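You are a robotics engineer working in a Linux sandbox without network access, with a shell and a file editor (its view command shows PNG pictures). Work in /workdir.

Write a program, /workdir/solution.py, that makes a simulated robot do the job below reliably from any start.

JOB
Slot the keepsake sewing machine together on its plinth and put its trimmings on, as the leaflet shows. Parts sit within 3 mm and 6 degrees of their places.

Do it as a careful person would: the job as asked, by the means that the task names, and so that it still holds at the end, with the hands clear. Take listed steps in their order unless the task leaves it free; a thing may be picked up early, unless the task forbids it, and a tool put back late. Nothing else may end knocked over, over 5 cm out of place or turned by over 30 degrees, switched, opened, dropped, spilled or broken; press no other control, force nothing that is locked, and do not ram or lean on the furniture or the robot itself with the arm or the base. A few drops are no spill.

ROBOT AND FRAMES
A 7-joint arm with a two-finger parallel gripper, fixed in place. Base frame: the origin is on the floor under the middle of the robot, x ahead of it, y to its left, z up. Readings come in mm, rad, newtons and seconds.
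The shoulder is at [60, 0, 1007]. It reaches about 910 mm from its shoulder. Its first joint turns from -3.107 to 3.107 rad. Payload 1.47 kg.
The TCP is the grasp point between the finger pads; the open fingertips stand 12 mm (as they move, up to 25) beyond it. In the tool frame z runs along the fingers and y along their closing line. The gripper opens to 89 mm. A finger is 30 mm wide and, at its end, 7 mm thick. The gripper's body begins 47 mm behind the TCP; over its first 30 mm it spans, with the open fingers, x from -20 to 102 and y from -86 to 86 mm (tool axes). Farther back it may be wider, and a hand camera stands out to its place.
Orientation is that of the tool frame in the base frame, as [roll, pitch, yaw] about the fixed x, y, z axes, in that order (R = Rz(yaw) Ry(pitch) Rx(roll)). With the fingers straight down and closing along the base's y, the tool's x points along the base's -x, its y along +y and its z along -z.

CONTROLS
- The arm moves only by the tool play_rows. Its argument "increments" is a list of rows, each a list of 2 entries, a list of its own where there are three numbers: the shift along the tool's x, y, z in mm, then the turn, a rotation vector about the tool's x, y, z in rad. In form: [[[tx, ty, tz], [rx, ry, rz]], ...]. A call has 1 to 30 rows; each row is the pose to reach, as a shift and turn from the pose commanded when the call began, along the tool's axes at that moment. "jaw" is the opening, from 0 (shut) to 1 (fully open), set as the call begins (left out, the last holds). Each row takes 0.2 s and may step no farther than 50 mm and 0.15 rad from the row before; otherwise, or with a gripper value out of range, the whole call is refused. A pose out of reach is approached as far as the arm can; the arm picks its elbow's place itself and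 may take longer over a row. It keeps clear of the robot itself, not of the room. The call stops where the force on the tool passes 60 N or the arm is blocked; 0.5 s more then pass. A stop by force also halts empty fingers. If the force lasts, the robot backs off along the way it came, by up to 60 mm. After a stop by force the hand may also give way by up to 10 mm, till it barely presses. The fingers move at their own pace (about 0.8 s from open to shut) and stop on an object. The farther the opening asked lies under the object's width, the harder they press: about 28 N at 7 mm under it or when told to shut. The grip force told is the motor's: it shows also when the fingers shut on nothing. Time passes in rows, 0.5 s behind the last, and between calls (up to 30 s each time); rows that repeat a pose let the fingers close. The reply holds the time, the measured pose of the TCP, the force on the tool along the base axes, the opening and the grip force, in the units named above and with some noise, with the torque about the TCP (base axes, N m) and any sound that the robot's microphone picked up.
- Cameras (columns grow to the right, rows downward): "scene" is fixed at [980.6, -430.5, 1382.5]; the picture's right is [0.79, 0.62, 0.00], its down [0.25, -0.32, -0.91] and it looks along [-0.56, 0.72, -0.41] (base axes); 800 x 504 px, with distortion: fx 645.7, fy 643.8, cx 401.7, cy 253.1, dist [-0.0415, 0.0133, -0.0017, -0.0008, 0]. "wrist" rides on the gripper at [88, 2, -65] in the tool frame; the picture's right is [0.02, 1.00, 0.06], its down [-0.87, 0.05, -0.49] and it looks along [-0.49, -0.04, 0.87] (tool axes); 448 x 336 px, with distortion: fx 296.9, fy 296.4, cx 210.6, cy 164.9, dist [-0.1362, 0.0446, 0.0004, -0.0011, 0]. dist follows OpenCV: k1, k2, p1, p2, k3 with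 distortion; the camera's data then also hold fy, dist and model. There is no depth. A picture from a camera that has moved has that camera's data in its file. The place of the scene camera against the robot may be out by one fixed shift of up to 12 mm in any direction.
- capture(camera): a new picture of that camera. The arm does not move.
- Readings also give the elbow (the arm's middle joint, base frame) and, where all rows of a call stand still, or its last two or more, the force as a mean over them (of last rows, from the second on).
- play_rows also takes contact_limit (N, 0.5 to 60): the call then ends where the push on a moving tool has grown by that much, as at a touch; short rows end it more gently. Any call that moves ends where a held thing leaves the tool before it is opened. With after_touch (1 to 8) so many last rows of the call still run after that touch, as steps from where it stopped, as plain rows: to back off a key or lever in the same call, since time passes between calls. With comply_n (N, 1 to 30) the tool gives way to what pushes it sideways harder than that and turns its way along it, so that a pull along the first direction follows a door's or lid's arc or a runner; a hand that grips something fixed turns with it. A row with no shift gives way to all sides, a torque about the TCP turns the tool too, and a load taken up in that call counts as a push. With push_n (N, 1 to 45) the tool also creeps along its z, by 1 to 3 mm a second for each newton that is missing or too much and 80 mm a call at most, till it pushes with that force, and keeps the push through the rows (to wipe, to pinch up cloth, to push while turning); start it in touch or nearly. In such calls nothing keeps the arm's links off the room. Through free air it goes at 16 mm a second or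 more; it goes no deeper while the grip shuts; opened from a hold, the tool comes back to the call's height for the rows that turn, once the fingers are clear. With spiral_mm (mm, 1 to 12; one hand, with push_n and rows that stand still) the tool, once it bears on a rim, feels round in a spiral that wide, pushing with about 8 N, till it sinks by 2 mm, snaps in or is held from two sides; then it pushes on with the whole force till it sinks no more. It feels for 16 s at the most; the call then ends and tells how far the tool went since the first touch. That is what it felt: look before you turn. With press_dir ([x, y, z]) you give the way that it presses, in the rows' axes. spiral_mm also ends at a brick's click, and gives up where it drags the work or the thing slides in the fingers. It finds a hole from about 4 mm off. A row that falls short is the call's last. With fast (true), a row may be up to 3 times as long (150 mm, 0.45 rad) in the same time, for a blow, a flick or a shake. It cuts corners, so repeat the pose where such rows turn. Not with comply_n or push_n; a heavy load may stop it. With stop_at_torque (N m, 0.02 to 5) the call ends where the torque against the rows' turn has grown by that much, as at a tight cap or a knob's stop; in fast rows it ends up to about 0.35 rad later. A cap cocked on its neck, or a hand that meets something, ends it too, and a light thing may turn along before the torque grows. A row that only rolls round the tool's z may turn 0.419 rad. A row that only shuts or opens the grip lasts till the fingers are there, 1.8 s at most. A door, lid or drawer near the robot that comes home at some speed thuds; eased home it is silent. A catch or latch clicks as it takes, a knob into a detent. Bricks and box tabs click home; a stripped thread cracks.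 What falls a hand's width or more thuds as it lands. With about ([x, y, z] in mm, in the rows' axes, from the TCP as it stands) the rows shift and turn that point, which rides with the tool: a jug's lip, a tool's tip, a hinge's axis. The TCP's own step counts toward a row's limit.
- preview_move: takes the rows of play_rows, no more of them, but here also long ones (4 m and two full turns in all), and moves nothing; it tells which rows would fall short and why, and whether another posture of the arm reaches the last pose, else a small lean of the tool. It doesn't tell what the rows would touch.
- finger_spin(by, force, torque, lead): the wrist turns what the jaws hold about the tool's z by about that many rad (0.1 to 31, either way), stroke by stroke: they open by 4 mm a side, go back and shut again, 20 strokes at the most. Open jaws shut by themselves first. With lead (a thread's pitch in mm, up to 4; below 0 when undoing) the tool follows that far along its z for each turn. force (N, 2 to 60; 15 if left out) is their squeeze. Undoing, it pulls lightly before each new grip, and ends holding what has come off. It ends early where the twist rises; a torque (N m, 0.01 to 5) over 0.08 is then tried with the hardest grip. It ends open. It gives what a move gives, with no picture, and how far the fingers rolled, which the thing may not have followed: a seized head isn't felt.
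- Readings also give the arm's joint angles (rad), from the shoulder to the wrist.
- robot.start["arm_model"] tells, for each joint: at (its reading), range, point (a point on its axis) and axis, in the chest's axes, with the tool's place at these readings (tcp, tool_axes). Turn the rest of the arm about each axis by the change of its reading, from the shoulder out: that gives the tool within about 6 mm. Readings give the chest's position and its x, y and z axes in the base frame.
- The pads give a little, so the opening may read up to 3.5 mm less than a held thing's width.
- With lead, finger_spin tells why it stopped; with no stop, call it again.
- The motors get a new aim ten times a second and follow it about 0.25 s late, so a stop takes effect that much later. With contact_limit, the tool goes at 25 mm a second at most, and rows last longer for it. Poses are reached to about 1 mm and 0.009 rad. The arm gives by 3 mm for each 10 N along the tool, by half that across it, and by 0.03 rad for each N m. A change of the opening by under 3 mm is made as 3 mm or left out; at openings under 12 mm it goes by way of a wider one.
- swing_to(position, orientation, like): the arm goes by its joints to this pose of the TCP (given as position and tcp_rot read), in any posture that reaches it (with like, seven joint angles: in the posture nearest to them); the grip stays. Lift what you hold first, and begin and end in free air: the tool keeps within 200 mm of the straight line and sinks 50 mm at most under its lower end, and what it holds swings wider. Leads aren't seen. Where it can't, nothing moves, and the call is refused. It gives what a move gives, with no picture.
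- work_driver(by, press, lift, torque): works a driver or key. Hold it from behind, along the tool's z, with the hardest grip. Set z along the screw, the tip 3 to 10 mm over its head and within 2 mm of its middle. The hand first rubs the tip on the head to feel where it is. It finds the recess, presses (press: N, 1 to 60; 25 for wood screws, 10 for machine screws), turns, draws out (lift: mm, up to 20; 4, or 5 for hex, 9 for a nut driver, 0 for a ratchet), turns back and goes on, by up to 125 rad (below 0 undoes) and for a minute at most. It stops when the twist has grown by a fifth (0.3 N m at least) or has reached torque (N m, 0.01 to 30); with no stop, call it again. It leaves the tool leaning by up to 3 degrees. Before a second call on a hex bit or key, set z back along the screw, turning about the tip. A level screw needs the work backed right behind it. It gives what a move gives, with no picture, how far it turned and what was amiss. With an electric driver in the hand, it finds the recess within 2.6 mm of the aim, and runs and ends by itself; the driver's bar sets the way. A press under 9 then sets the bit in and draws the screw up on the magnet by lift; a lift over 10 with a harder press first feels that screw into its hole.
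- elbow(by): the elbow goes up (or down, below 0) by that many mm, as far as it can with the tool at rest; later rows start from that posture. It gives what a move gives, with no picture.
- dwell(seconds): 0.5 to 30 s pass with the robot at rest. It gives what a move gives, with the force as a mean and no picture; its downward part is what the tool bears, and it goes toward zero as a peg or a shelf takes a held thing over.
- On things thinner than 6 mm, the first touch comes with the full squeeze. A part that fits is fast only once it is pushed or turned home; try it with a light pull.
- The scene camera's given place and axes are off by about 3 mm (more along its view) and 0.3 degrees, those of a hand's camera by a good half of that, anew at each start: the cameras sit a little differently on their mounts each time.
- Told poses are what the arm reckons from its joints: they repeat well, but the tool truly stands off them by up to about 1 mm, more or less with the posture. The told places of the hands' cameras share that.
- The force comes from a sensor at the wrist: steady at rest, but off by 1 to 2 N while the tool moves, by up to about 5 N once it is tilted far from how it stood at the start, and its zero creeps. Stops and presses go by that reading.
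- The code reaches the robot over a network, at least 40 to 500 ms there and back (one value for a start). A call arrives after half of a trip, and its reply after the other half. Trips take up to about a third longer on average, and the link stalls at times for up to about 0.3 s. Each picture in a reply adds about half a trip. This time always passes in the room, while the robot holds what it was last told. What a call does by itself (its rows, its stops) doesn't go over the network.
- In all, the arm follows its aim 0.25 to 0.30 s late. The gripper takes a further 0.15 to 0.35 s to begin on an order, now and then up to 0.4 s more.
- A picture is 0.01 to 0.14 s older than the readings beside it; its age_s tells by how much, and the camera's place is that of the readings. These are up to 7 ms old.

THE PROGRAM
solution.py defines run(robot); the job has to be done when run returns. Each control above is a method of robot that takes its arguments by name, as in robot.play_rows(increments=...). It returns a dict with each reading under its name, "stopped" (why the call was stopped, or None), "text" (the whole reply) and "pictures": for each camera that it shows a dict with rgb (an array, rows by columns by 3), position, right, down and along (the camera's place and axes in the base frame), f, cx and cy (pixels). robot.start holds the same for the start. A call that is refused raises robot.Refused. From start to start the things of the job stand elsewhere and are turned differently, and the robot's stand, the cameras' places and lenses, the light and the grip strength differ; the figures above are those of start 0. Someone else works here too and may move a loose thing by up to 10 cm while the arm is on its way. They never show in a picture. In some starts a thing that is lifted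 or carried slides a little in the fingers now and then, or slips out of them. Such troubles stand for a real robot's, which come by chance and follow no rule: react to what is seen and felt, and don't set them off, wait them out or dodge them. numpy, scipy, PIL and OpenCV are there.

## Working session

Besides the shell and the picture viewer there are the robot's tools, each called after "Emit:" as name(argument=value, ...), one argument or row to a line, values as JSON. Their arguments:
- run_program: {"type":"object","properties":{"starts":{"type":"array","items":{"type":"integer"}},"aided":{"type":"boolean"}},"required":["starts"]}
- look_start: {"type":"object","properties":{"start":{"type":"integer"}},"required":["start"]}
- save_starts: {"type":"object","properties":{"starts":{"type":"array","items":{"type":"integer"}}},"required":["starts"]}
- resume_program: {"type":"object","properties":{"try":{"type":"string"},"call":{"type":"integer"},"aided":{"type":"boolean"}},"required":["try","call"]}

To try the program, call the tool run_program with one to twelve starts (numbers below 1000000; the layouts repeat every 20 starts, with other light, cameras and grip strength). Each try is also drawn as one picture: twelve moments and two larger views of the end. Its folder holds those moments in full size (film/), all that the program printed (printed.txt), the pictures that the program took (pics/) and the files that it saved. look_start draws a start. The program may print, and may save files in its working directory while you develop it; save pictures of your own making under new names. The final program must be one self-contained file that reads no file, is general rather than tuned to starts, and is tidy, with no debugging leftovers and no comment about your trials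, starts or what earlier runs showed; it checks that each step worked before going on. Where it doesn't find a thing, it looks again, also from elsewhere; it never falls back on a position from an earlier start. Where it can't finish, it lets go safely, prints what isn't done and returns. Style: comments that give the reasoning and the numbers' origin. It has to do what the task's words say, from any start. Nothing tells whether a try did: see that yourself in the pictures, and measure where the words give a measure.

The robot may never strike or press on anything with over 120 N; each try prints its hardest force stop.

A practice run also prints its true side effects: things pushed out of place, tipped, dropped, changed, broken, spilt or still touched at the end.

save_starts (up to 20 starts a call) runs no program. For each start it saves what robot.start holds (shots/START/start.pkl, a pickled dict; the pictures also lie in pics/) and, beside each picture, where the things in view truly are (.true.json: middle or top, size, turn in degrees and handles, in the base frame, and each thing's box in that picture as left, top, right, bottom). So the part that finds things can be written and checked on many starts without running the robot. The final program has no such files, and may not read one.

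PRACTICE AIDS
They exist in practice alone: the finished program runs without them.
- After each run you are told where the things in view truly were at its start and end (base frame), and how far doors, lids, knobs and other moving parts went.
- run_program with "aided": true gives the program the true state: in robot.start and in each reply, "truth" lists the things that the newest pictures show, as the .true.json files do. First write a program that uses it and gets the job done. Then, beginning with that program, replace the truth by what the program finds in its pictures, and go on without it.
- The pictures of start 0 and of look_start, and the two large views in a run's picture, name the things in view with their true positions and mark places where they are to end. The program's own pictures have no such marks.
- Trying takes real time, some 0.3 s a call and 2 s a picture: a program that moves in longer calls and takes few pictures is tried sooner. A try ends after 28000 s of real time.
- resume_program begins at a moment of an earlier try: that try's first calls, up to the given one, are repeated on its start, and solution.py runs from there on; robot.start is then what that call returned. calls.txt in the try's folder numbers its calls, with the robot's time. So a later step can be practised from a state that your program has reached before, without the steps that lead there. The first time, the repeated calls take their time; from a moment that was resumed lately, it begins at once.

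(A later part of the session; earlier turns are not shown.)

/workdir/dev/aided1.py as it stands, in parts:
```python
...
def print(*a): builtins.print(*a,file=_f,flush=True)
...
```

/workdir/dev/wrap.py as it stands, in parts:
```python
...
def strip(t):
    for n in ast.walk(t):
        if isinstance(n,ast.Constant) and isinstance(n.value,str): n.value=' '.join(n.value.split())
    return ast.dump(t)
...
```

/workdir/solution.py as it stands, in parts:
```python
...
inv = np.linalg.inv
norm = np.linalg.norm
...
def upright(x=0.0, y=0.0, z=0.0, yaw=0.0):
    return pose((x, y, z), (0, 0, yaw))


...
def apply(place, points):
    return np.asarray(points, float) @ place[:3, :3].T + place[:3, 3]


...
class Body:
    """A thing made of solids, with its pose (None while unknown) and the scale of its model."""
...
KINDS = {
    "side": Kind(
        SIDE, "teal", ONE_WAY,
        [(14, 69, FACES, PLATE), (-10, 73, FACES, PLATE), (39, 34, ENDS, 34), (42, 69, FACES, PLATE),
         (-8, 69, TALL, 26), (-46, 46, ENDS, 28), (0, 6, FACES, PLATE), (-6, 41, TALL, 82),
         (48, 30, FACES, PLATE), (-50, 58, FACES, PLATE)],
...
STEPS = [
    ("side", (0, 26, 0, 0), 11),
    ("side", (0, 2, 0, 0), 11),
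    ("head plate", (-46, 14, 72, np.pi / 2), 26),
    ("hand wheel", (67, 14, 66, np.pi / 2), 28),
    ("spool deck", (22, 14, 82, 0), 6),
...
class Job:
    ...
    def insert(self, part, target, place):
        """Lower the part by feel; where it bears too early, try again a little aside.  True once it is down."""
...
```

Emit:
run_program(
  starts=[200,201,202,203,204,205,206,207],
  aided=false,
)

```text
start 200: the program ran to its end; ended at 803 s after 427 calls; force stops 0; side effects: none; picture: runs/035_start200/film.png
truly, at the start (base frame, mm): slotted plinth middle [313.0, 520.0, 751.0], turned 5.0 degrees; machine side middle [161.0, 671.0, 791.0], turned -22.0 degrees; machine side middle [143.0, 626.0, 791.0], turned -22.0 degrees; pink head plate middle [78.0, 596.0, 762.0], turned 158.0 degrees; hand wheel middle [156.0, 565.0, 765.0], turned 158.0 degrees; heart sign middle [99.0, 532.0, 762.0], turned 158.0 degrees; spool deck middle [600.0, 414.0, 748.0], turned 112.0 degrees; yellow miniature spool middle [269.0, 399.0, 748.0], turned 158.0 degrees; purple miniature spool middle [431.0, 415.0, 748.0], turned -68.0 degrees; pink pincushion middle [214.0, 422.0, 751.0], turned -109.0 degrees; silver thimble middle [435.0, 270.0, 748.0], turned -50.0 degrees; grey rest middle [485.0, 459.0, 744.0], turned 4.0 degrees; keepsake leaflet middle [429.0, 677.0, 886.0], turned -33.0 degrees
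truly, at the end (base frame, mm): slotted plinth middle [313.0, 519.0, 751.0], turned 4.0 degrees; machine side middle [320.0, 522.0, 791.0], turned 4.0 degrees; machine side middle [318.0, 545.0, 791.0], turned 4.0 degrees; pink head plate middle [268.0, 530.0, 830.0], turned 94.0 degrees; hand wheel middle [377.0, 538.0, 823.0], turned -86.0 degrees; heart sign middle [316.0, 486.0, 762.0], turned -176.0 degrees; spool deck middle [334.0, 534.0, 844.0], turned -176.0 degrees; yellow miniature spool middle [319.0, 534.0, 848.0], turned -168.0 degrees; purple miniature spool middle [348.0, 535.0, 848.0], turned -64.0 degrees; pink pincushion middle [257.0, 487.0, 766.0], turned 153.0 degrees; silver thimble middle [374.0, 497.0, 763.0], turned -129.0 degrees; grey rest middle [485.0, 459.0, 744.0], turned 4.0 degrees; keepsake leaflet middle [429.0, 677.0, 886.0], turned -33.0 degrees
Looking again: stopped in row 8: the held thing left the tool; the commanded pose is now the measured one.

start 201: the program ran to its end; ended at 754 s after 350 calls; force stops 0; side effects: none; picture: runs/035_start201/film.png
truly, at the start (base frame, mm): slotted plinth middle [426.0, 371.0, 748.0], turned -42.0 degrees; machine side middle [314.0, 526.0, 786.0], turned -34.0 degrees; machine side middle [287.0, 487.0, 786.0], turned -34.0 degrees; pink head plate middle [286.0, 426.0, 758.0], turned 146.0 degrees; hand wheel middle [218.0, 472.0, 761.0], turned 146.0 degrees; heart sign middle [224.0, 406.0, 759.0], turned 146.0 degrees; spool deck middle [656.0, 235.0, 757.0], turned -26.0 degrees; yellow miniature spool middle [404.0, 229.0, 745.0], turned -107.0 degrees; purple miniature spool middle [421.0, 477.0, 745.0], turned -79.0 degrees; pink pincushion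 middle [519.0, 183.0, 747.0], turned -90.0 degrees; silver thimble middle [563.0, 234.0, 744.0], turned -11.0 degrees; grey parts stand middle [266.0, 468.0, 742.0], turned -34.0 degrees
truly, at the end (base frame, mm): slotted plinth middle [428.0, 372.0, 748.0], turned -42.0 degrees; machine side middle [435.0, 369.0, 786.0], turned -42.0 degrees; machine side middle [450.0, 386.0, 786.0], turned -42.0 degrees; pink head plate middle [405.0, 411.0, 825.0], turned -132.0 degrees; hand wheel middle [485.0, 339.0, 819.0], turned -132.0 degrees; heart sign middle [406.0, 348.0, 759.0], turned 138.0 degrees; spool deck middle [453.0, 368.0, 839.0], turned 138.0 degrees; yellow miniature spool middle [442.0, 378.0, 843.0], turned -157.0 degrees; purple miniature spool middle [464.0, 358.0, 843.0], turned -141.0 degrees; pink pincushion middle [368.0, 390.0, 762.0], turned -159.0 degrees; silver thimble middle [453.0, 313.0, 760.0], turned 73.0 degrees; grey parts stand middle [266.0, 467.0, 742.0], turned -34.0 degrees

start 202: the program ran to its end; ended at 622 s after 361 calls; force stops 0; side effects: none; picture: runs/035_start202/film.png
truly, at the start (base frame, mm): slotted plinth middle [412.0, 381.0, 747.0], turned -35.0 degrees; machine side middle [264.0, 517.0, 785.0], turned -55.0 degrees; machine side middle [224.0, 489.0, 785.0], turned -55.0 degrees; pink head plate middle [155.0, 501.0, 757.0], turned 125.0 degrees; hand wheel middle [202.0, 433.0, 760.0], turned 125.0 degrees; heart sign middle [137.0, 437.0, 758.0], turned 125.0 degrees; spool deck middle [556.0, 314.0, 744.0], turned 16.0 degrees; yellow miniature spool middle [274.0, 291.0, 744.0], turned -101.0 degrees; purple miniature spool middle [562.0, 163.0, 744.0], turned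 -84.0 degrees; pink pincushion middle [458.0, 210.0, 746.0], turned -158.0 degrees; silver thimble middle [434.0, 459.0, 743.0], turned 59.0 degrees; keepsake leaflet middle [500.0, 562.0, 881.0], turned -33.0 degrees; grey rest middle [535.0, 241.0, 740.0], turned -88.0 degrees; grey parts stand middle [199.0, 480.0, 741.0], turned -55.0 degrees
truly, at the end (base frame, mm): slotted plinth middle [410.0, 381.0, 747.0], turned -35.0 degrees; machine side middle [417.0, 379.0, 785.0], turned -35.0 degrees; machine side middle [430.0, 398.0, 785.0], turned -35.0 degrees; pink head plate middle [382.0, 418.0, 824.0], turned 55.0 degrees; hand wheel middle [470.0, 355.0, 817.0], turned 55.0 degrees; heart sign middle [391.0, 355.0, 758.0], turned 144.0 degrees; spool deck middle [435.0, 380.0, 837.0], turned -35.0 degrees; yellow miniature spool middle [423.0, 388.0, 841.0], turned -143.0 degrees; purple miniature spool middle [447.0, 372.0, 841.0], turned -113.0 degrees; pink pincushion middle [348.0, 393.0, 761.0], turned -2.0 degrees; silver thimble middle [441.0, 326.0, 759.0], turned -89.0 degrees; keepsake leaflet middle [500.0, 562.0, 881.0], turned -33.0 degrees; grey rest middle [535.0, 241.0, 740.0], turned -88.0 degrees; grey parts stand middle [198.0, 479.0, 741.0], turned -55.0 degrees

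start 203: the program ran to its end; ended at 745 s after 411 calls; force stops 0; side effects: none; picture: runs/035_start203/film.png
truly, at the start (base frame, mm): slotted plinth middle [417.0, 404.0, 745.0], turned -48.0 degrees; machine side middle [268.0, 558.0, 782.0], turned -49.0 degrees; machine side middle [233.0, 528.0, 782.0], turned -49.0 degrees; pink head plate middle [165.0, 532.0, 755.0], turned 131.0 degrees; hand wheel middle [217.0, 471.0, 758.0], turned 131.0 degrees; heart sign middle [154.0, 469.0, 755.0], turned 131.0 degrees; spool deck middle [594.0, 320.0, 742.0], turned -14.0 degrees; yellow miniature spool middle [273.0, 374.0, 742.0], turned -171.0 degrees; purple miniature spool middle [516.0, 230.0, 742.0], turned -110.0 degrees; pink pincushion middle [537.0, 347.0, 744.0], turned 125.0 degrees; silver thimble middle [425.0, 514.0, 741.0], turned 48.0 degrees; grey parts stand middle [209.0, 516.0, 739.0], turned -49.0 degrees; keepsake leaflet middle [534.0, 589.0, 884.0], turned -32.0 degrees; grey rest middle [599.0, 378.0, 738.0], turned -25.0 degrees; small cream petal ring middle [65.0, 551.0, 739.0], turned 37.0 degrees
truly, at the end (base frame, mm): slotted plinth middle [418.0, 402.0, 745.0], turned -48.0 degrees; machine side middle [424.0, 398.0, 782.0], turned -48.0 degrees; machine side middle [441.0, 413.0, 782.0], turned -48.0 degrees; pink head plate middle [400.0, 442.0, 820.0], turned -138.0 degrees; hand wheel middle [469.0, 364.0, 813.0], turned 42.0 degrees; heart sign middle [395.0, 381.0, 755.0], turned 132.0 degrees; spool deck middle [441.0, 395.0, 833.0], turned 132.0 degrees; yellow miniature spool middle [432.0, 406.0, 836.0], turned 114.0 degrees; purple miniature spool middle [450.0, 385.0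, 836.0], turned -136.0 degrees; pink pincushion middle [361.0, 426.0, 759.0], turned -77.0 degrees; silver thimble middle [436.0, 343.0, 756.0], turned 126.0 degrees; grey parts stand middle [209.0, 516.0, 739.0], turned -49.0 degrees; keepsake leaflet middle [534.0, 589.0, 884.0], turned -32.0 degrees; grey rest middle [599.0, 378.0, 738.0], turned -25.0 degrees; small cream petal ring middle [65.0, 551.0, 739.0], turned 37.0 degrees
Looking again: stopped in row 10: the held thing left the tool; the commanded pose is now the measured one.

start 204: the program ran to its end; ended at 620 s after 338 calls; force stops 0; side effects: none; picture: runs/035_start204/film.png
truly, at the start (base frame, mm): slotted plinth middle [397.0, 411.0, 745.0], turned 135.0 degrees; machine side middle [177.0, 572.0, 783.0], turned -7.0 degrees; machine side middle [171.0, 525.0, 783.0], turned -7.0 degrees; pink head plate middle [118.0, 482.0, 755.0], turned 173.0 degrees; hand wheel middle [198.0, 472.0, 758.0], turned 173.0 degrees; heart sign middle [153.0, 428.0, 756.0], turned 173.0 degrees; spool deck middle [393.0, 199.0, 742.0], turned -39.0 degrees; yellow miniature spool middle [416.0, 290.0, 742.0], turned -35.0 degrees; purple miniature spool middle [248.0, 282.0, 742.0], turned -45.0 degrees; pink pincushion middle [292.0, 339.0, 744.0], turned -157.0 degrees; silver thimble middle [326.0, 284.0, 742.0], turned 57.0 degrees; grey parts stand middle [161.0, 500.0, 739.0], turned -7.0 degrees; keepsake leaflet middle [483.0, 555.0, 865.0], turned -34.0 degrees; small cream petal ring middle [-15.0, 545.0, 740.0], turned 35.0 degrees; leaf spray middle [66.0, 648.0, 738.0], turned -34.0 degrees
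truly, at the end (base frame, mm): slotted plinth middle [398.0, 410.0, 745.0], turned 135.0 degrees; machine side middle [392.0, 413.0, 783.0], turned 135.0 degrees; machine side middle [376.0, 397.0, 783.0], turned 135.0 degrees; pink head plate middle [419.0, 370.0, 821.0], turned 45.0 degrees; hand wheel middle [344.0, 445.0, 814.0], turned -135.0 degrees; heart sign middle [420.0, 432.0, 756.0], turned 135.0 degrees; spool deck middle [374.0, 415.0, 834.0], turned -46.0 degrees; yellow miniature spool middle [383.0, 405.0, 838.0], turned 9.0 degrees; purple miniature spool middle [364.0, 426.0, 838.0], turned -23.0 degrees; pink pincushion middle [456.0, 388.0, 759.0], turned 8.0 degrees; silver thimble middle [377.0, 468.0, 757.0], turned 148.0 degrees; grey parts stand middle [161.0, 500.0, 739.0], turned -7.0 degrees; keepsake leaflet middle [483.0, 555.0, 865.0], turned -34.0 degrees; small cream petal ring middle [-15.0, 545.0, 740.0], turned 35.0 degrees; leaf spray middle [66.0, 648.0, 738.0], turned -34.0 degrees

start 205: the program ran to its end; ended at 1747 s after 773 calls; force stops 0; side effects: none; picture: runs/035_start205/film.png
truly, at the start (base frame, mm): slotted plinth middle [554.0, 261.0, 762.0], turned -103.0 degrees; machine side middle [482.0, 458.0, 799.0], turned -43.0 degrees; machine side middle [450.0, 424.0, 799.0], turned -43.0 degrees; pink head plate middle [382.0, 421.0, 772.0], turned 137.0 degrees; hand wheel middle [440.0, 366.0, 775.0], turned 137.0 degrees; heart sign middle [378.0, 357.0, 772.0], turned 137.0 degrees; spool deck middle [618.0, 9.0, 759.0], turned 43.0 degrees; yellow miniature spool middle [690.0, 271.0, 759.0], turned 173.0 degrees; purple miniature spool middle [543.0, 98.0, 759.0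], turned 22.0 degrees; pink pincushion middle [585.0, 76.0, 761.0], turned -36.0 degrees; silver thimble middle [668.0, 137.0, 758.0], turned -168.0 degrees; grey rest middle [753.0, 127.0, 756.0], turned -55.0 degrees; grey parts stand middle [427.0, 410.0, 756.0], turned -43.0 degrees; keepsake leaflet middle [738.0, 379.0, 889.0], turned -56.0 degrees
truly, at the end (base frame, mm): slotted plinth middle [554.0, 269.0, 762.0], turned -101.0 degrees; machine side middle [555.0, 262.0, 799.0], turned -101.0 degrees; machine side middle [577.0, 257.0, 799.0], turned -101.0 degrees; pink head plate middle [575.0, 308.0, 837.0], turned 169.0 degrees; hand wheel middle [554.0, 205.0, 831.0], turned 169.0 degrees; heart sign middle [523.0, 275.0, 772.0], turned -102.0 degrees; spool deck middle [563.0, 246.0, 850.0], turned 79.0 degrees; yellow miniature spool middle [566.0, 259.0, 854.0], turned 168.0 degrees; purple miniature spool middle [561.0, 232.0, 854.0], turned 24.0 degrees; pink pincushion middle [539.0, 328.0, 776.0], turned -63.0 degrees; silver thimble middle [518.0, 219.0, 773.0], turned 129.0 degrees; grey rest middle [753.0, 127.0, 756.0], turned -55.0 degrees; grey parts stand middle [427.0, 410.0, 756.0], turned -43.0 degrees; keepsake leaflet middle [738.0, 379.0, 889.0], turned -56.0 degrees
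Looking again: the side has slipped out.
Looking again: the hand wheel does not sit right.
Looking again: the fingers cannot get at the hand wheel.
Looking again: the spool deck is not where it was.
Looking again: the pincushion does not sit right.

start 206: the program ran to its end; ended at 629 s after 391 calls; force stops 0; side effects: none; picture: runs/035_start206/film.png
truly, at the start (base frame, mm): slotted plinth middle [487.0, 507.0, 761.0], turned -53.0 degrees; machine side middle [375.0, 675.0, 800.0], turned -31.0 degrees; machine side middle [350.0, 633.0, 800.0], turned -31.0 degrees; pink head plate middle [281.0, 615.0, 771.0], turned 149.0 degrees; hand wheel middle [353.0, 572.0, 774.0], turned 149.0 degrees; heart sign middle [291.0, 548.0, 772.0], turned 149.0 degrees; spool deck middle [431.0, 340.0, 758.0], turned 34.0 degrees; yellow miniature spool middle [538.0, 408.0, 758.0], turned 25.0 degrees; purple miniature spool middle [524.0, 304.0, 758.0], turned -47.0 degrees; pink pincushion middle [384.0, 396.0, 760.0], turned -38.0 degrees; silver thimble middle [596.0, 254.0, 757.0], turned -94.0 degrees; grey rest middle [618.0, 345.0, 755.0], turned -61.0 degrees; keepsake leaflet middle [623.0, 593.0, 892.0], turned -49.0 degrees
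truly, at the end (base frame, mm): slotted plinth middle [485.0, 507.0, 761.0], turned -52.0 degrees; machine side middle [491.0, 502.0, 800.0], turned -52.0 degrees; machine side middle [510.0, 517.0, 800.0], turned -52.0 degrees; pink head plate middle [469.0, 550.0, 839.0], turned 38.0 degrees; hand wheel middle [536.0, 464.0, 832.0], turned -142.0 degrees; heart sign middle [459.0, 486.0, 772.0], turned 128.0 degrees; spool deck middle [510.0, 498.0, 853.0], turned -52.0 degrees; yellow miniature spool middle [500.0, 509.0, 857.0], turned 25.0 degrees; purple miniature spool middle [519.0, 486.0, 857.0], turned -46.0 degrees; pink pincushion middle [429.0, 536.0, 775.0], turned 82.0 degrees; silver thimble middle [500.0, 444.0, 773.0], turned -161.0 degrees; grey rest middle [618.0, 345.0, 755.0], turned -61.0 degrees; keepsake leaflet middle [623.0, 593.0, 892.0], turned -49.0 degrees
Looking again: stopped in row 20: the held thing left the tool; the commanded pose is now the measured one.

start 207: the program ran to its end; ended at 677 s after 354 calls; force stops 0; side effects: none; picture: runs/035_start207/film.png
truly, at the start (base frame, mm): slotted plinth middle [544.0, 398.0, 754.0], turned -52.0 degrees; machine side middle [382.0, 543.0, 792.0], turned -53.0 degrees; machine side middle [344.0, 515.0, 792.0], turned -53.0 degrees; pink head plate middle [274.0, 524.0, 764.0], turned 127.0 degrees; hand wheel middle [323.0, 457.0, 767.0], turned 127.0 degrees; heart sign middle [258.0, 459.0, 765.0], turned 127.0 degrees; spool deck middle [716.0, 220.0, 751.0], turned 24.0 degrees; yellow miniature spool middle [614.0, 261.0, 751.0], turned -129.0 degrees; purple miniature spool middle [421.0, 319.0, 751.0], turned 119.0 degrees; pink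 pincushion middle [680.0, 321.0, 753.0], turned 138.0 degrees; silver thimble middle [338.0, 376.0, 750.0], turned 114.0 degrees; keepsake leaflet middle [638.0, 513.0, 883.0], turned -45.0 degrees; grey parts stand middle [318.0, 504.0, 748.0], turned -53.0 degrees; grey rest middle [670.0, 277.0, 746.0], turned -45.0 degrees
truly, at the end (base frame, mm): slotted plinth middle [545.0, 398.0, 754.0], turned -52.0 degrees; machine side middle [551.0, 394.0, 792.0], turned -52.0 degrees; machine side middle [569.0, 409.0, 792.0], turned -52.0 degrees; pink head plate middle [528.0, 441.0, 831.0], turned -142.0 degrees; hand wheel middle [595.0, 356.0, 825.0], turned 38.0 degrees; heart sign middle [519.0, 378.0, 765.0], turned -52.0 degrees; spool deck middle [569.0, 390.0, 845.0], turned -52.0 degrees; yellow miniature spool middle [560.0, 402.0, 848.0], turned -174.0 degrees; purple miniature spool middle [577.0, 379.0, 848.0], turned 97.0 degrees; pink pincushion middle [488.0, 427.0, 768.0], turned 94.0 degrees; silver thimble middle [560.0, 337.0, 766.0], turned 40.0 degrees; keepsake leaflet middle [638.0, 513.0, 883.0], turned -45.0 degrees; grey parts stand middle [319.0, 504.0, 748.0], turned -54.0 degrees; grey rest middle [670.0, 277.0, 746.0], turned -45.0 degrees
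```

```bash
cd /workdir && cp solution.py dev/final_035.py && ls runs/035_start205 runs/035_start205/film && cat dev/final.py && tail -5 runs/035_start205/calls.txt
```

```text
runs/035_start205:
calls.txt
film
film.png
pics
printed.txt
solution.py

runs/035_start205/film:
00_0s.png
01_146s.png
02_312s.png
03_507s.png
04_666s.png
05_942s.png
06_1291s.png
07_1395s.png
08_1452s.png
09_1543s.png
10_1651s.png
11_1747s.png
"""true end offsets of the parts in the plinth's frame (harness runs)"""
from lib import *
K={'side':'machine side','yellow spool':'yellow mini','purple spool':'purple mini'}
for r in sys.argv[1:]:
    if 'built 10' not in open(r+'/dbg.txt').read(): continue
    log=load(r); ev=pickle.load(open(r+'/events.pkl','rb'))[-1]; s=ev['scale']
    T=max((rep.get('truth',[]) for _,rep in log[-3:]),key=len)
    p=[t for t in T if 'plinth' in t['name']][0]; P=upright(*p['centre'][:2],p['centre'][2]+2*s,yaw_of(ev['poses'][0]))
    out=[]
    for name,seat,_ in STEPS:
        b=Body(name,KINDS[name].solids,upright(*(s*np.array(seat[:3])),seat[3]),s)
        d=min((apply(inv(P),t['centre'])-b.middle for t in T if K.get(name,name) in t['name']),key=norm,default=np.full(3,np.nan)); out.append(d)
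    out=np.array(out); print(r[-12:],'y',out[:,1].round(1),'max x %.1f z %.1f'%(np.nanmax(abs(out[:,0])),np.nanmax(abs(out[:,2]))))
769 1717.2 s play_rows
770 1718.5 s dwell
771 1718.9 s capture
772 1741.6 s play_rows
773 1747.2 s play_rows
```

View /workdir/runs/035_start205/film.png

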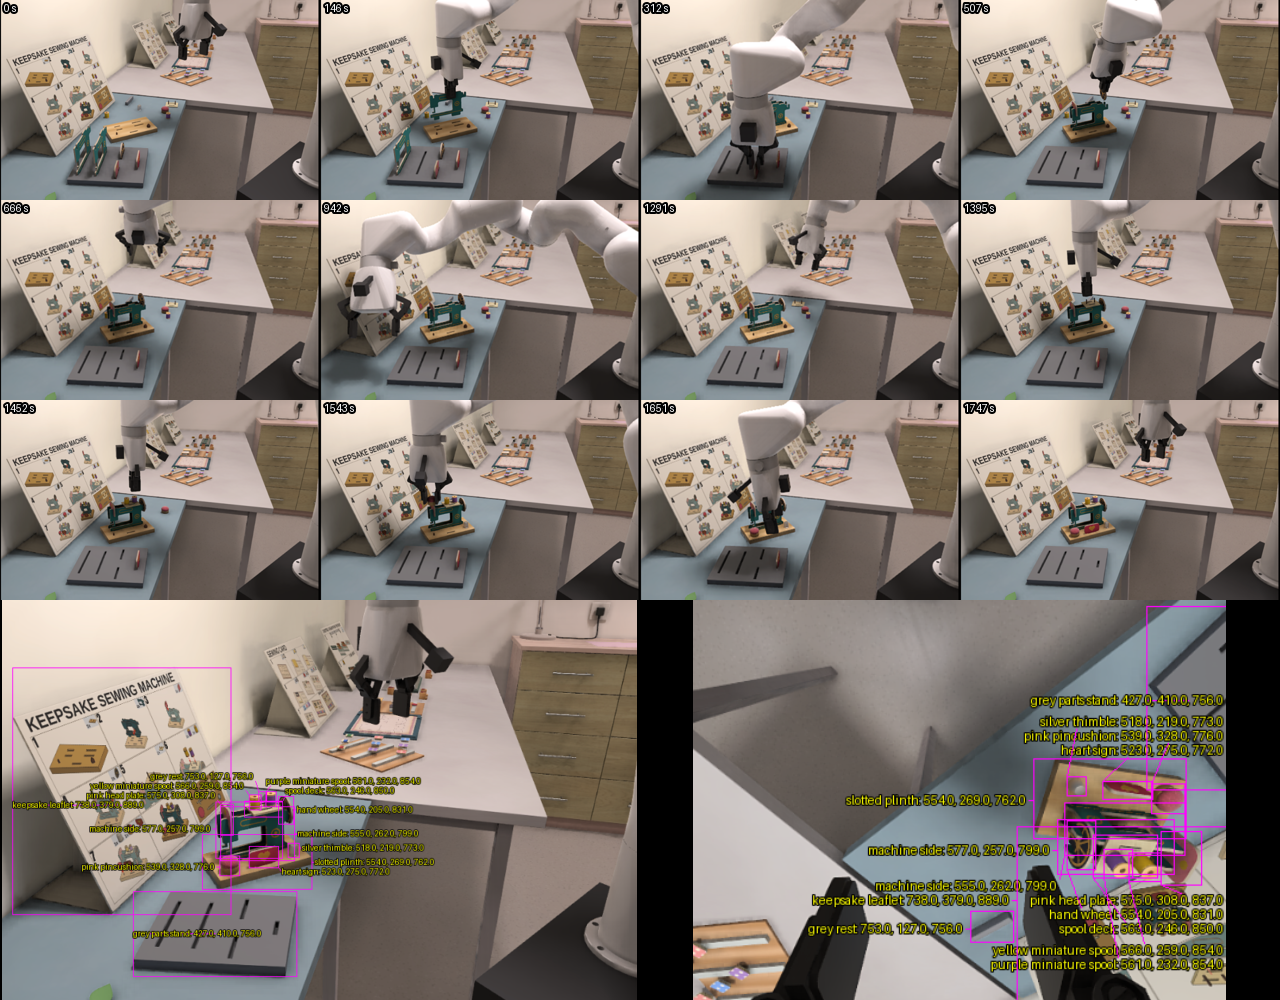

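```bash
cd /workdir/dev && cat > judge.py <<'EOF'
"""judge.py FILE: lines 'start | plinth | side | side | head | wheel | sign | deck | yellow | purple | cushion | thimble' with x y z yaw each"""
import sys; sys.path.insert(0,'..')
from solution import *
ORDER=[1,0,2,3,9,4,5,6,8,7]
for line in open(sys.argv[1]):
    if not line.strip(): continue
    name,*rows=line.split('|'); rows=np.array([[float(v) for v in r.split()] for r in rows])
    best=None
    for s in np.arange(0.9,1.1,0.004):
        for dy in (-0.5,-0.25,0,0.25,0.5):
            P=upright(*rows[0,:2],rows[0,2]+2*s,np.radians(rows[0,3]+dy))
            d=[]
            for k,row in zip(ORDER,rows[1:]):
                n,seat,_=STEPS[k]
                b=Body(n,KINDS[n].solids,upright(*(s*np.array(seat[:3])),seat[3]),s)
                d.append(apply(inv(P),row[:3])-b.middle)
            d=np.array(d); c=(d**2).sum()
            if best is None or c<best[0]: best=(c,s,d)
    c,s,d=best
    ang=[(rows[1+i,3]-rows[0,3]-np.degrees(STEPS[k][1][3])+p/2)%p-p/2 for i,(k,p) in enumerate(zip(ORDER[:6],(360,360,180,180,180,180)))]
    print(name,'scale %.3f'%s,'off',norm(d,axis=1).round(1),'max turn %.0f'%np.abs(ang).max())
EOF
cat > e035.txt <<'EOF'
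200|313 519 751 4|320 522 791 4|318 545 791 4|268 530 830 94|377 538 823 -86|316 486 762 -176|334 534 844 -176|319 534 848 0|348 535 848 0|257 487 766 0|374 497 763 0
201|428 372 748 -42|435 369 786 -42|450 386 786 -42|405 411 825 -132|485 339 819 -132|406 348 759 138|453 368 839 138|442 378 843 0|464 358 843 0|368 390 762 0|453 313 760 0
202|410 381 747 -35|417 379 785 -35|430 398 785 -35|382 418 824 55|470 355 817 55|391 355 758 144|435 380 837 -35|423 388 841 0|447 372 841 0|348 393 761 0|441 326 759 0
203|418 402 745 -48|424 398 782 -48|441 413 782 -48|400 442 820 -138|469 364 813 42|395 381 755 132|441 395 833 132|432 406 836 0|450 385 836 0|361 426 759 0|436 343 756 0
204|398 410 745 135|392 413 783 135|376 397 783 135|419 370 821 45|344 445 814 -135|420 432 756 135|374 415 834 -46|383 405 838 0|364 426 838 0|456 388 759 0|377 468 757 0
205|554 269 762 -101|555 262 799 -101|577 257 799 -101|575 308 837 169|554 205 831 169|523 275 772 -102|563 246 850 79|566 259 854 0|561 232 854 0|539 328 776 0|518 219 773 0
206|485 507 761 -52|491 502 800 -52|510 517 800 -52|469 550 839 38|536 464 832 -142|459 486 772 128|510 498 853 -52|500 509 857 0|519 486 857 0|429 536 775 0|500 444 773 0
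207|545 398 754 -52|551 394 792 -52|569 409 792 -52|528 441 831 -142|595 356 825 38|519 378 765 -52|569 390 845 -52|560 402 848 0|577 379 848 0|488 427 768 0|560 337 766 0
EOF
python3 judge.py e035.txt; cat ../runs/035_start205/printed.txt; ls ../runs/035_start205/pics | wc -l
```

```text
200 scale 0.976 off [0.8 0.5 1.2 0.3 0.5 0.8 1.  0.6 0.5 0.8] max turn 0
201 scale 0.956 off [1.  0.8 0.9 0.5 0.3 0.5 0.6 0.9 1.3 0.8] max turn 0
202 scale 0.952 off [0.8 0.9 0.7 0.6 0.4 0.6 0.3 0.9 1.1 0.2] max turn 1
203 scale 0.924 off [0.7 0.9 0.7 0.6 0.8 0.5 0.5 0.6 1.  0.8] max turn 0
204 scale 0.936 off [0.4 0.5 0.3 0.7 0.8 0.5 1.2 0.8 0.9 0.5] max turn 1
205 scale 0.928 off [0.8 1.3 0.5 1.1 0.7 0.5 1.2 1.1 0.9 0.7] max turn 1
206 scale 0.968 off [0.9 1.  0.8 0.8 0.9 1.3 1.  1.7 1.6 1. ] max turn 0
207 scale 0.952 off [0.7 1.1 0.5 0.7 0.7 0.8 1.  0.5 1.5 0.4] max turn 0
Looking again: the side has slipped out.
Looking again: the hand wheel does not sit right.
Looking again: the fingers cannot get at the hand wheel.
Looking again: the spool deck is not where it was.
Looking again: the pincushion does not sit right.
436
```

```bash
cd /workdir && cat src/50_job.py
```

```text
# ------------------------------------------------------------- choosing a grip

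# Where on the pads a pinch may lie: across them, back from their tip, and what that costs in mm of
# clearance.  A flat part on the table is only reached by the tip or, leaning, by a corner.
CONTACTS = [(0, 7, 0), (0, 4, 0.6), (9, 6, 0.6), (-9, 6, 0.6), (11, 4, 2.5), (-11, 4, 2.5),
            (0, 1.4, 4), (13, 1.7, 5), (-13, 1.7, 5)]
MOST_LEAN = 1.2               # beyond this the hand's body meets the table
STROKE = 35.0                 # of a nudge: enough to make room for a finger
HEADINGS = np.arange(-8, 8) * np.pi / 8
PINCH = (0, 0, 16)            # about where the pads hold a part, in the tool frame
FOOT = (0, 0, -5)             # about where a slot holds a plate, in the plate's frame
BACK_OFF = upright(z=-40)     # the straight run along the fingers before a grip and after letting go

Grip = namedtuple("Grip", "cost pose width opening")      # pose: the closed hand's, in the part's frame
Target = namedtuple("Target", "base poses entry")         # poses of the part, in the frame of the base


def lean_of(hand):
    return np.pi - tilt_of(hand)


def grips_of(part, *ends):
    """The grips that do not lean too far at either end of a part's way (each a list of poses), cheapest first."""
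    grips, ups = [], [np.array(places)[:, 2, :3] for places in ends]
    for rank, (x, z, way, width) in enumerate(part.kind.pinches):
        width *= part.scale
        for flip, angle in itertools.product((0,) if part.round else (0, np.pi), np.arange(-19, 21) * np.pi / 20):
            hand = pose(part.scale * np.array([x, 0, z])) @ way @ hand_pose((0, 0, 0), flip, angle)
            lean = max(np.arccos((-up @ hand[:3, 2]).max().clip(-1, 1)) for up in ups)
            for (across, back, cost), (play, tight) in itertools.product(CONTACTS, ((10, 0), (6, 0.5))):
                opening = max(13, round(width + play))       # under 12 mm the jaws go by way of a wider opening
                if lean < MOST_LEAN and opening < WIDEST:
                    grips.append(Grip(0.7 * rank + cost + tight + 2 * lean,
                                      hand @ upright(-across, 0, back - fingertip(width)), width, opening))
    return sorted(grips, key=lambda grip: grip.cost)


class Planner:
    """Rates hand poses among the things as they stand now, in mm of clearance less penalties."""

    def __init__(self, bench, part):
        self.bench, self.arm, self.part, self.others = bench, bench.arm, part, bench.obstacles(part)

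    def room(self, hand, gap):
        """Clearance up to 4 mm; away from the fingertips, where the model is rougher, more is asked for."""
        skin = self.arm.skin(gap)
        points, doubt = apply(hand, skin), np.clip((fingertip(gap) - skin[:, 2]) / 30, 1, 2.5)
        room = min(4, ((points[:, 2] - self.bench.level) / doubt).min(), self.bench.wall_room(points) / 2.5)
        for thing in self.others:
            if room > 0 and (near := thing.surrounds(points, 10)).any():
                room = min(room, (thing.distance(points[near]) / doubt[near]).min())
        return room

    def rate(self, place, grip, entry, to_beat):
        """How good the grip is with the part at that place; -inf if it is impossible or no better than `to_beat`."""
        hand, closed = place @ grip.pose, round(grip.width)
        if lean_of(hand) > MOST_LEAN or self.arm.slack(hand) < 0:
            return -np.inf
        steps = [(raised(hand, height), closed) for height in (0, entry + 8, 60)]
        steps += [(hand @ upright(z=-back), grip.opening) for back in (0, 20, 40)]
        steps += [(raised(hand @ BACK_OFF, 40), grip.opening)]
        score = 4
        for step, gap in steps:
            score = min(score, self.room(step, gap))
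            if score <= max(0, to_beat):
                return -np.inf
        skin, eye = self.part.at(place).skin(6), (hand @ BACK_OFF @ self.arm.mount)[:3, 3]
        hidden = np.any([thing.hides(skin, eye, -0.3) for thing in self.others], axis=0).mean()
        strain = max(self.arm.strain(hand), self.arm.strain(raised(hand @ BACK_OFF, 30)))
        return score - 2 * max(0, hidden - 0.3) - strain

    def best_place(self, places, grip, entry, to_beat, heading):
        """The best of the places for this grip, with a liking for a hand that leans least and stays near `heading`."""
        best, hands = (-np.inf, None), [place @ grip.pose for place in places]
        leans = np.array([lean_of(hand) for hand in hands])
        costs = 2 * (leans - leans.min()) + [0.15 * abs(wrap(yaw_of(hand) - heading)) for hand in hands]
        for i in np.argsort(costs):
            score = self.rate(places[i], grip, entry, max(to_beat, best[0]) + costs[i]) - costs[i]
            if score > best[0]:
                best = (score, places[i])
        return best

    def stopover(self):
        """A place on the table, and the headings for a part lying there at which the hand can lean far over its top."""
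        reaching = hand_pose((0, -25, 35), np.pi / 2, -1.1)
        options = []
        for spot in self.bench.clearings(self.part):
            ease = {yaw: self.room(hand, 70) - self.arm.strain(hand) for yaw in HEADINGS
                    for hand in [upright(*spot, yaw) @ reaching]}
            options.append((spot, [yaw for yaw in HEADINGS if ease[yaw] > 3.5]))
        spot, yaws = max(options, key=lambda option: min(len(option[1]), 4))
        return Body("table", REST, pose(spot)), yaws or HEADINGS

    def stroke(self, way):
        """Where the shut fingers can come down beside the part to push it that way, or None."""
        part, skin = self.part, self.arm.skin(0)
        leans = [(0, 0, 0), (0, -0.4, 0), (0, 0.3, 0), (0.4, 0, 0), (-0.4, 0, 0)]
        for aside, lean, yaw in itertools.product((0, 6, -6, 12, -12), leans, HEADINGS):
            hand = upright(yaw=yaw) @ pose(turn=lean) @ FINGERS_DOWN @ upright(z=-fingertip(0))
            hand = pose(part.middle + aside * np.cross(UP, way)) @ hand
            hand = raised(hand, max(part.middle[2] - 3, part.lowest + 1.2) - apply(hand, skin)[:, 2].min())
            if self.room(hand, 0) < 1 or self.arm.strain(hand) > 1:
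                continue
            touching = [back for back in range(0, 110, 3) if part.distance(apply(hand, skin) - back * way).min() < 1]
            start = pose(-(max(touching, default=0) + 5) * way) @ hand
            shifts = (0 * UP, 25 * UP, 50 * UP, STROKE / 2 * way, STROKE * way)
            if touching and min(self.room(pose(shift) @ start, 0) for shift in shifts) >= 1:
                return start
        return None

    def nudge(self):
        """How to push a hemmed-in part into the open, not off the table: (the hand's first pose, the way), or None."""
        part, skin = self.part, self.part.skin()
        fences = [other for other in self.others if other.skin(6)[:, 2].max() > part.lowest + 2]

        def freedom(way):
            gaps = [min(fence.distance(skin + step * way).min() for fence in fences)
                    for step in np.linspace(5, STROKE - 5, 5)]
            table_ahead = self.bench.table_share(part.middle + [2 * STROKE * way])[0]
            return min(gaps[-1], 20) + 3 * min(0, *gaps) + 60 * (table_ahead - 1)

        for way in sorted((upright(yaw=heading)[:3, 0] for heading in HEADINGS), key=freedom, reverse=True):
            if freedom(way) > -10 and (start := self.stroke(way)) is not None:
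                return start, way
        return None

    def transfer(self, target):
        """The grip that best suits both where the part lies and the target: (grip, the part's pose for it), or None."""
        part, alone = self.part, self.part.at(np.eye(4))
        if part.round and 0.1 < tilt_of(part.pose) < 3:
            part.pose = unspun(part.pose)
        sources = [part.pose @ twin for twin in part.kind.twins]
        goals = [target.base.pose @ place for place in target.poses]
        best, plan = -np.inf, None
        for grip in grips_of(part, sources, goals):
            if 3.7 - grip.cost < best:
                break
            # The open hand has to clear the part itself, too.
            spare = alone.distance(apply(grip.pose, self.arm.skin(grip.opening))).min()
            if spare < max(1.5, best + grip.cost):
                continue
            here, source = self.best_place(sources, grip, 12, best + grip.cost, yaw_of(self.arm.pose))
            if source is not None:
                there, _ = self.best_place(goals, grip, target.entry, best + grip.cost, yaw_of(source @ grip.pose))
                if (score := min(spare, here, there) - grip.cost) > best:
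                    best, plan = score, (grip, source)
        return plan


# --------------------------------------------------------------------- the job

# The lead-ins catch a part from about a millimetre off, so tries this far apart leave no gap.
PECKS = [(0, 0)] + [radius * np.array([np.cos(angle), np.sin(angle)]) for radius, count in ((1.1, 8), (2.3, 12))
                    for angle in 5 * np.arange(count) * 2 * np.pi / count]


class Job:
    def __init__(self, robot):
        self.bench = Bench(robot)
        self.arm = self.bench.arm
        self.held = self.taken = None          # pose of the part in the tool frame: now, and as it was picked up

    def targets(self, part):
        """The part's seat, then stopovers from which it can be taken anew, the handiest first."""
        bench, plinth = self.bench, self.bench.plinth
        seat = inv(plinth.pose) @ plinth.frame(*part.seat)
        targets = [Target(plinth, [seat @ twin for twin in part.kind.twins], part.entry)]
        if slots := bench.free_slots(part):
            targets.append(Target(bench.stand, [inv(bench.stand.pose) @ place for place in slots], 12))
        # Set down on its edge, a plate drops flat; another part drops onto its foot from a small tilt.
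        if part.kind.slots:
            tilts = (np.pi / 2, 1.0, 0.3)
        else:
            tilts = (0, 0.5, np.pi / 2, np.pi) if part.round else (0, 0.5, 0.8, 1.1, DECK_OVER)
        spot, handy = Planner(bench, part).stopover()
        for tilt in tilts:
            yaws = handy if part.kind.slots or tilt > 1.2 else HEADINGS
            tilted = [part.at(upright(yaw=yaw) @ pose(turn=(tilt, 0, 0)) @ way) for yaw in yaws for way in TWO_WAYS]
            if norm((part.middle - spot.middle)[:2]) < 30:       # lying here as it does was of no use
                tilted = [twin for twin in tilted if norm((twin.pose - part.pose)[:3, 2]) > 0.6] or tilted
            targets.append(Target(spot, [pose(-np.r_[twin.middle[:2], twin.lowest]) @ twin.pose for twin in tilted], 0))
        return targets

    def pick(self, part, grip):
        arm, bench = self.arm, self.bench
        ready = part.pose @ grip.pose @ BACK_OFF
        # A plate is edge on from above, so there is a picture from beside it, too; more if the part will be hidden.
        if bench.hidden(part, ready) > 0.6:
            views = bench.look_round(part, 2)
        else:
            inward = np.sign(ready[:3, 1] @ (arm.shoulder - ready[:3, 3]))
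            views = [bench.look_from(ready @ upright(0, 50 * inward, -30))]
        arm.set_gap(grip.opening)
        bench.travel(ready)
        arm.go([ready], 15)
        views.append(bench.look())
        seen = views[-1].sees(part.skin(6), bench.things(part)).mean() > 0.5
        if not bench.track(part, views) or seen and support([part], views[-1:], bench.things(part)) < FOUND / 2:
            raise Setback(f"the {part.name} is not where it was")
        if part.solids is HEAD_PLATE and bench.is_the_wheel(part, views):
            raise Setback("the hand wheel was taken for the head plate")
        hand = part.pose @ grip.pose
        # Heights are known to about 2 mm.
        # So the fingers come in 4 mm over the ground, and feel for it if they are to graze it.
        clearance = apply(hand, arm.skin(round(grip.width)))[:, 2].min() - part.lowest
        above = raised(hand, np.clip(4 - clearance, 0, 3))
        arm.go([above @ upright(z=-28)], 8)
        if arm.feel(above, hand[:3, 2], 5) > 2.5 / np.cos(lean_of(hand)):
            raise Setback(f"the fingers met something beside the {part.name}")
        if clearance < 4:
            arm.feel(raised(hand, -5 if clearance < 1.2 else 0), UP, 3)
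        # A frail part cracks when it is squashed by 5 mm;
        # with the jaws set 4.5 mm under its width it is held with about 10 N.
        arm.set_gap(max(0, grip.width - 4.5) if part.kind.frail else 0)
        # The pads give, so the opening may read up to 3.5 mm short.
        if not (arm.holds and grip.width - 4 < arm.gap < grip.width + 2.5):
            raise Setback(f"the fingers missed the {part.name}")
        # Closing squares the part to the pads and centres it between them.
        held = inv(arm.pose) @ part.pose
        self.held = about(PINCH, np.cross((held @ grip.pose)[:3, 1], (0, 1, 0))) @ held
        self.held[1, 3] -= apply(self.held @ grip.pose, PINCH)[1]
        self.taken = self.held
        hand, part.pose = arm.pose, arm.pose @ self.held
        if part.kind.slots and tilt_of(part.pose) < 0.2:       # aslant in its slot, a plate would take the stand along
            hand = about(part.point(FOOT), np.cross(part.pose[:3, 2], UP)) @ hand
        arm.go([hand, raised(hand, 16)], 5)

    def nudge(self, part):
        """Push a part that no grip reaches a little way with the shut fingers."""
        arm, plan = self.arm, Planner(self.bench, part).nudge()
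        if not plan:
            raise Setback(f"the fingers cannot get at the {part.name}")
        start, way = plan
        arm.set_gap(0)
        self.bench.travel(raised(start, 50))
        arm.feel(start, UP, 3)
        arm.feel(pose(STROKE * way) @ arm.pose, way, 4)
        arm.go([pose(-3 * way) @ arm.pose, pose(50 * UP - 3 * way) @ arm.pose], 8)
        arm.set_gap(WIDEST / 2)
        self.bench.hunt(part, [part.middle + STROKE * way], [])

    def check_hold(self, part, views):
        """See whether the part has slid down between the pads or, unless it is round, turned in them."""
        hand, others = self.arm.pose, self.bench.things(part)
        part.pose = hand @ self.held
        if not self.arm.holds:
            raise Setback(f"the {part.name} has slipped out")
        level = unit(np.cross(hand[:3, 1], UP))
        axes = np.array([level, hand[:3, 1], np.cross(level, hand[:3, 1])]).T
        _, share = best_fit([part.at(part.pose)], views, others, (0.15, 0.1, 0.15, 0, 0.001, 0), axes=axes, reach=4)
        stretches = np.split(np.array([(x, 0, z) for z in np.arange(-24, 3, 1.5) for x in (-1, 0, 1)]) @ axes.T, 6)
        swings = [about(apply(hand, PINCH), angle * hand[:3, 1]) for angle in np.arange(-10, 11) / 20]
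        if part.solids is DECK:       # its two pins do not keep it square to the pads
            swings += [about(part.middle, angle * part.pose[:3, 2]) for angle in np.arange(-7, 8) / 20]
        else:                         # it may have tipped in its slot as the fingers came in
            swings += [about(part.point(FOOT), angle * hand[:3, 1]) for angle in np.arange(-3, 4) / 20]
        # A plate is edge on to the hand's camera, so its slide gains little support.  More is asked of a swing,
        # and the more the smaller the part, since its few edges can fit by chance.
        slide = [np.eye(4)], (0.15, 0.1, 2, 0, 0.001, 0), 0.02
        swing = swings, (0.5, 0.1, 2, 0, 0.02, 0.02 * (part.solids is DECK)), 2.5 / part.radius
        for turns, leeway, gain in [slide] if part.round else [slide, swing]:
            turned = [part.at(turn @ part.pose) for turn in turns]
            rated = [best_shift(twin, views, shifts, 2) for twin in turned for shifts in stretches]
            guesses = [guess for _, guess in sorted(rated, key=lambda guess: -guess[0])[:4]]
            moved, better = best_fit([part.at(part.pose), *guesses], views, others, leeway, axes=axes)
            change = norm(moved.skin(6) - part.skin(6), axis=1).max()       # under 1.8 mm it is the pictures' error
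            # No push is hard enough to drive the part far up between the pads.
            risen = (apply(moved.pose @ inv(self.taken), PINCH) - apply(hand, PINCH))[2]
            if better > max(FOUND, share + gain) and change > 1.8 and risen < 3.5:
                share, self.held = better - gain, inv(hand) @ moved.pose
        part.pose = hand @ self.held

    def take_aim(self, part, base):
        """Look at the part in the hand, and at the machine or stand under it."""
        bench = self.bench
        views = [bench.look(), bench.look("scene")]
        self.check_hold(part, views)
        if base is bench.plinth:
            if not bench.track_machine(views[:1]):
                bench.find_machine(views)
            if not part.seat[2]:       # the parts on the plinth have play, and being nearer they would outweigh it
                plinth = base.at(base.pose)
                refine([plinth], views[:1], bench.things(base), (2, 2, 0.05, 0, 0, 0.02), reach=8)
                bench.move_machine(plinth.pose)
        elif base is bench.stand:
            bench.track_stand(views[:1])

    def bring(self, part, grip, target):
        """Carry the part to just over the target; returns the pose it is to have in the base's frame, or None."""
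        arm, base = self.arm, target.base
        for _ in range(3):
            part.pose = arm.pose @ self.held
            goals = [base.pose @ place for place in target.poses]
            _, goal = Planner(self.bench, part).best_place(goals, grip, target.entry, -np.inf, yaw_of(arm.pose))
            if goal is None:
                break
            place = inv(base.pose) @ goal
            self.bench.travel(raised(goal, target.entry + 25) @ inv(self.held), part)
            self.take_aim(part, base)
            if norm((base.pose @ place - goal)[:3, 3]) < 6:
                return place
        return None

    def press(self, home):
        """Push for as long as the part sinks; returns how far above `home` the hand ends."""
        # Up to half the grip force, the pads do not slide.
        height, force = np.inf, float(np.clip(self.arm.state["gripper_force"] / 2, 4, 10))
        while True:
            self.arm.feel(raised(home, -4), UP, force)       # at home, that leaves about 5 N
            before, height = height, self.arm.pose[2, 3] - home[2, 3]
            if height < 1.2 or height > before - 0.4:
                return height

    def insert(self, part, target, place):
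        """Lower the part by feel; where it bears too early, try again a little aside.  True once it is down."""
        arm, heights = self.arm, []

        def home(aside):
            hand = target.base.pose @ place @ inv(self.held)
            return pose(apply(upright(yaw=yaw_of(hand)), (*aside, 0))) @ hand

        # Aim is taken from low down, unless the machine comes between the camera and the part there.
        hidden = {lift: self.bench.hidden(part.at(hand @ self.held), hand, part)
                  for lift in (7, 30, 55, 80) for hand in [raised(home((0, 0)), target.entry + lift)]}
        lift = min(lift for lift in hidden if hidden[lift] < hidden[80] + 0.3)
        for aside in PECKS:
            # The last move before the picture goes down, as the next will: that takes up the joints' play.
            arm.go([raised(home(aside), target.entry + lift + more) for more in (5, 0)], 5)
            self.take_aim(part, target.base)
            arm.go([raised(home(aside), target.entry + 4)], 3)
            height = self.press(home(aside))
            # The heights may be out by some millimetres.
            # Where the deepest tries end alike, more and more of an unseen slide is believed.
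            doubt = 4 + 0.5 * len(heights) * (abs(height - min(heights, default=np.inf)) < 1)
            if height < min(doubt, target.entry - 3.5) or not target.entry:
                # What may still stand proud gets a firm push;
                # on the deck's thin pins the pads first slide down to its plate.
                if target.base is self.bench.plinth and (height > 1.2 or part.solids is DECK):
                    arm.feel(raised(home(aside), height - 12), UP, 14)
                return True
            heights.append(height)
            arm.go([raised(arm.pose, max(5, target.entry + 5 - height))], 4)
        return False

    def let_go(self, opening):
        self.held = None
        self.arm.set_gap(opening)
        with suppress(OutOfReach):
            self.arm.go([self.arm.pose @ BACK_OFF], 8)

    def withdraw(self):
        """After a setback: set down what is still in the hand, and get the hand clear."""
        arm = self.arm
        with suppress(Setback):
            if self.held is not None and arm.holds and "left the tool" not in arm.state["text"]:
                arm.feel(raised(arm.pose, self.bench.level - arm.pose[2, 3]), UP, 4)
        with suppress(Setback):
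            self.let_go(max(14, arm.gap + 6))
            arm.go([arm.within_reach(raised(arm.pose, max(0, self.bench.level + 180 - arm.pose[2, 3])), 0)], 25)

    def sits(self, part, views):
        """Whether the pictures show the part in its place, well within the 3 mm and 6 degrees that are allowed."""
        bench = self.bench
        bench.track_machine(views)
        seated = part.at(bench.plinth.frame(*part.seat))
        rock = 0.03       # a plate's play in its slot
        guesses = [part.at(raised(seated.pose, height) @ pose(turn=(angle, 0, 0))) for height in (0, 4, 8)
                   for angle in (0, -rock, rock)]
        play = 0.05 if part.solids is DECK else 1       # sideways; without any, the deck's height is the easier to see
        found, share = best_fit(guesses, views, bench.things(part), (play, play, 1.5, rock, rock, 0.003))
        there = share > FOUND and norm(found.middle - seated.middle) < 1.2 + play and tilt_of(found.pose) < 0.07
        if there:
            part.pose = seated.pose
        return there

    def move_part(self, part):
        """One go at a part: to its seat if a grip allows, else to a stopover.  True if it then sits."""
        bench, planner, targets = self.bench, Planner(self.bench, part), self.targets(part)
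        while not (plan := planner.transfer(targets[0])):
            targets.pop(0)
            if not targets:
                self.nudge(part)
                return False
        grip, part.pose = plan
        self.pick(part, grip)
        for target in targets:
            with suppress(OutOfReach):
                place = self.bring(part, grip, target)
                if place is not None and self.insert(part, target, place):
                    break
        else:
            raise Setback(f"there is no place to put the {part.name} down")
        part.pose = target.base.pose @ place
        self.let_go(grip.opening)
        if target.base is not bench.plinth:
            bench.hunt(part, [part.middle], [])
            return False
        if self.sits(part, [bench.look(), bench.look("scene")]) or self.sits(part, bench.look_round(part, 2)):
            return True
        raise Setback(f"the {part.name} does not sit right")

    def fit(self, part):
        """Bring a part to its place, looking for it anew after each setback."""
        bench, surprised = self.bench, part.pose is None
        last_seen, hunts = bench.plinth.point(part.seat[:3]), 0
        for _ in range(12):
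            try:
                if surprised:
                    part.pose, hunts = None, hunts + 1
                    overviews = bench.take_stock(min(hunts, 3))
                    close = bench.hunt(part, [last_seen] if part.pose is None else [part.middle, last_seen], overviews)
                    surprised, hunts = False, 0
                    if norm((part.pose - bench.plinth.frame(*part.seat))[:2, 3]) < 3 and self.sits(part, close):
                        break
                if self.move_part(part):
                    break
            except Setback as setback:
                print(f"Looking again: {setback}.")
                surprised = True
                if part.pose is not None:
                    last_seen = part.middle if self.held is None else part.at(self.arm.pose @ self.held).middle
                self.withdraw()
        else:
            raise Setback(f"the {part.name} could not be put in its place")
        bench.machine.append(part)

    def inspect(self):
        """A last look all round.  A part that has been knocked off since is fitted again, unless others rest on it."""
        bench = self.bench
        views = bench.look_round(bench.plinth, 4, 280)
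        if not bench.track_machine(views):
            bench.find_machine(views)
        for part in bench.parts:
            if not self.sits(part, views) and not self.sits(part, bench.look_round(part, 3)):
                bench.machine.remove(part)
                if any(other.seat[2] > part.seat[2] and part.distance(other.skin()).min() < 1 for other in bench.parts):
                    raise Setback(f"the {part.name} no longer sits right, and other parts rest on it")
                part.pose = None
                self.fit(part)


def run(robot):
    job = Job(robot)
    bench = job.bench
    try:
        bench.survey()
        for part in bench.parts:
            job.fit(part)
        job.inspect()
    except Setback as setback:
        missing = [part.name for part in bench.parts if part not in bench.machine]
        print(f"Stopped: {setback}.  Not done: {', '.join(missing)}.")
    with suppress(Setback):
        bench.travel(job.arm.home)
```

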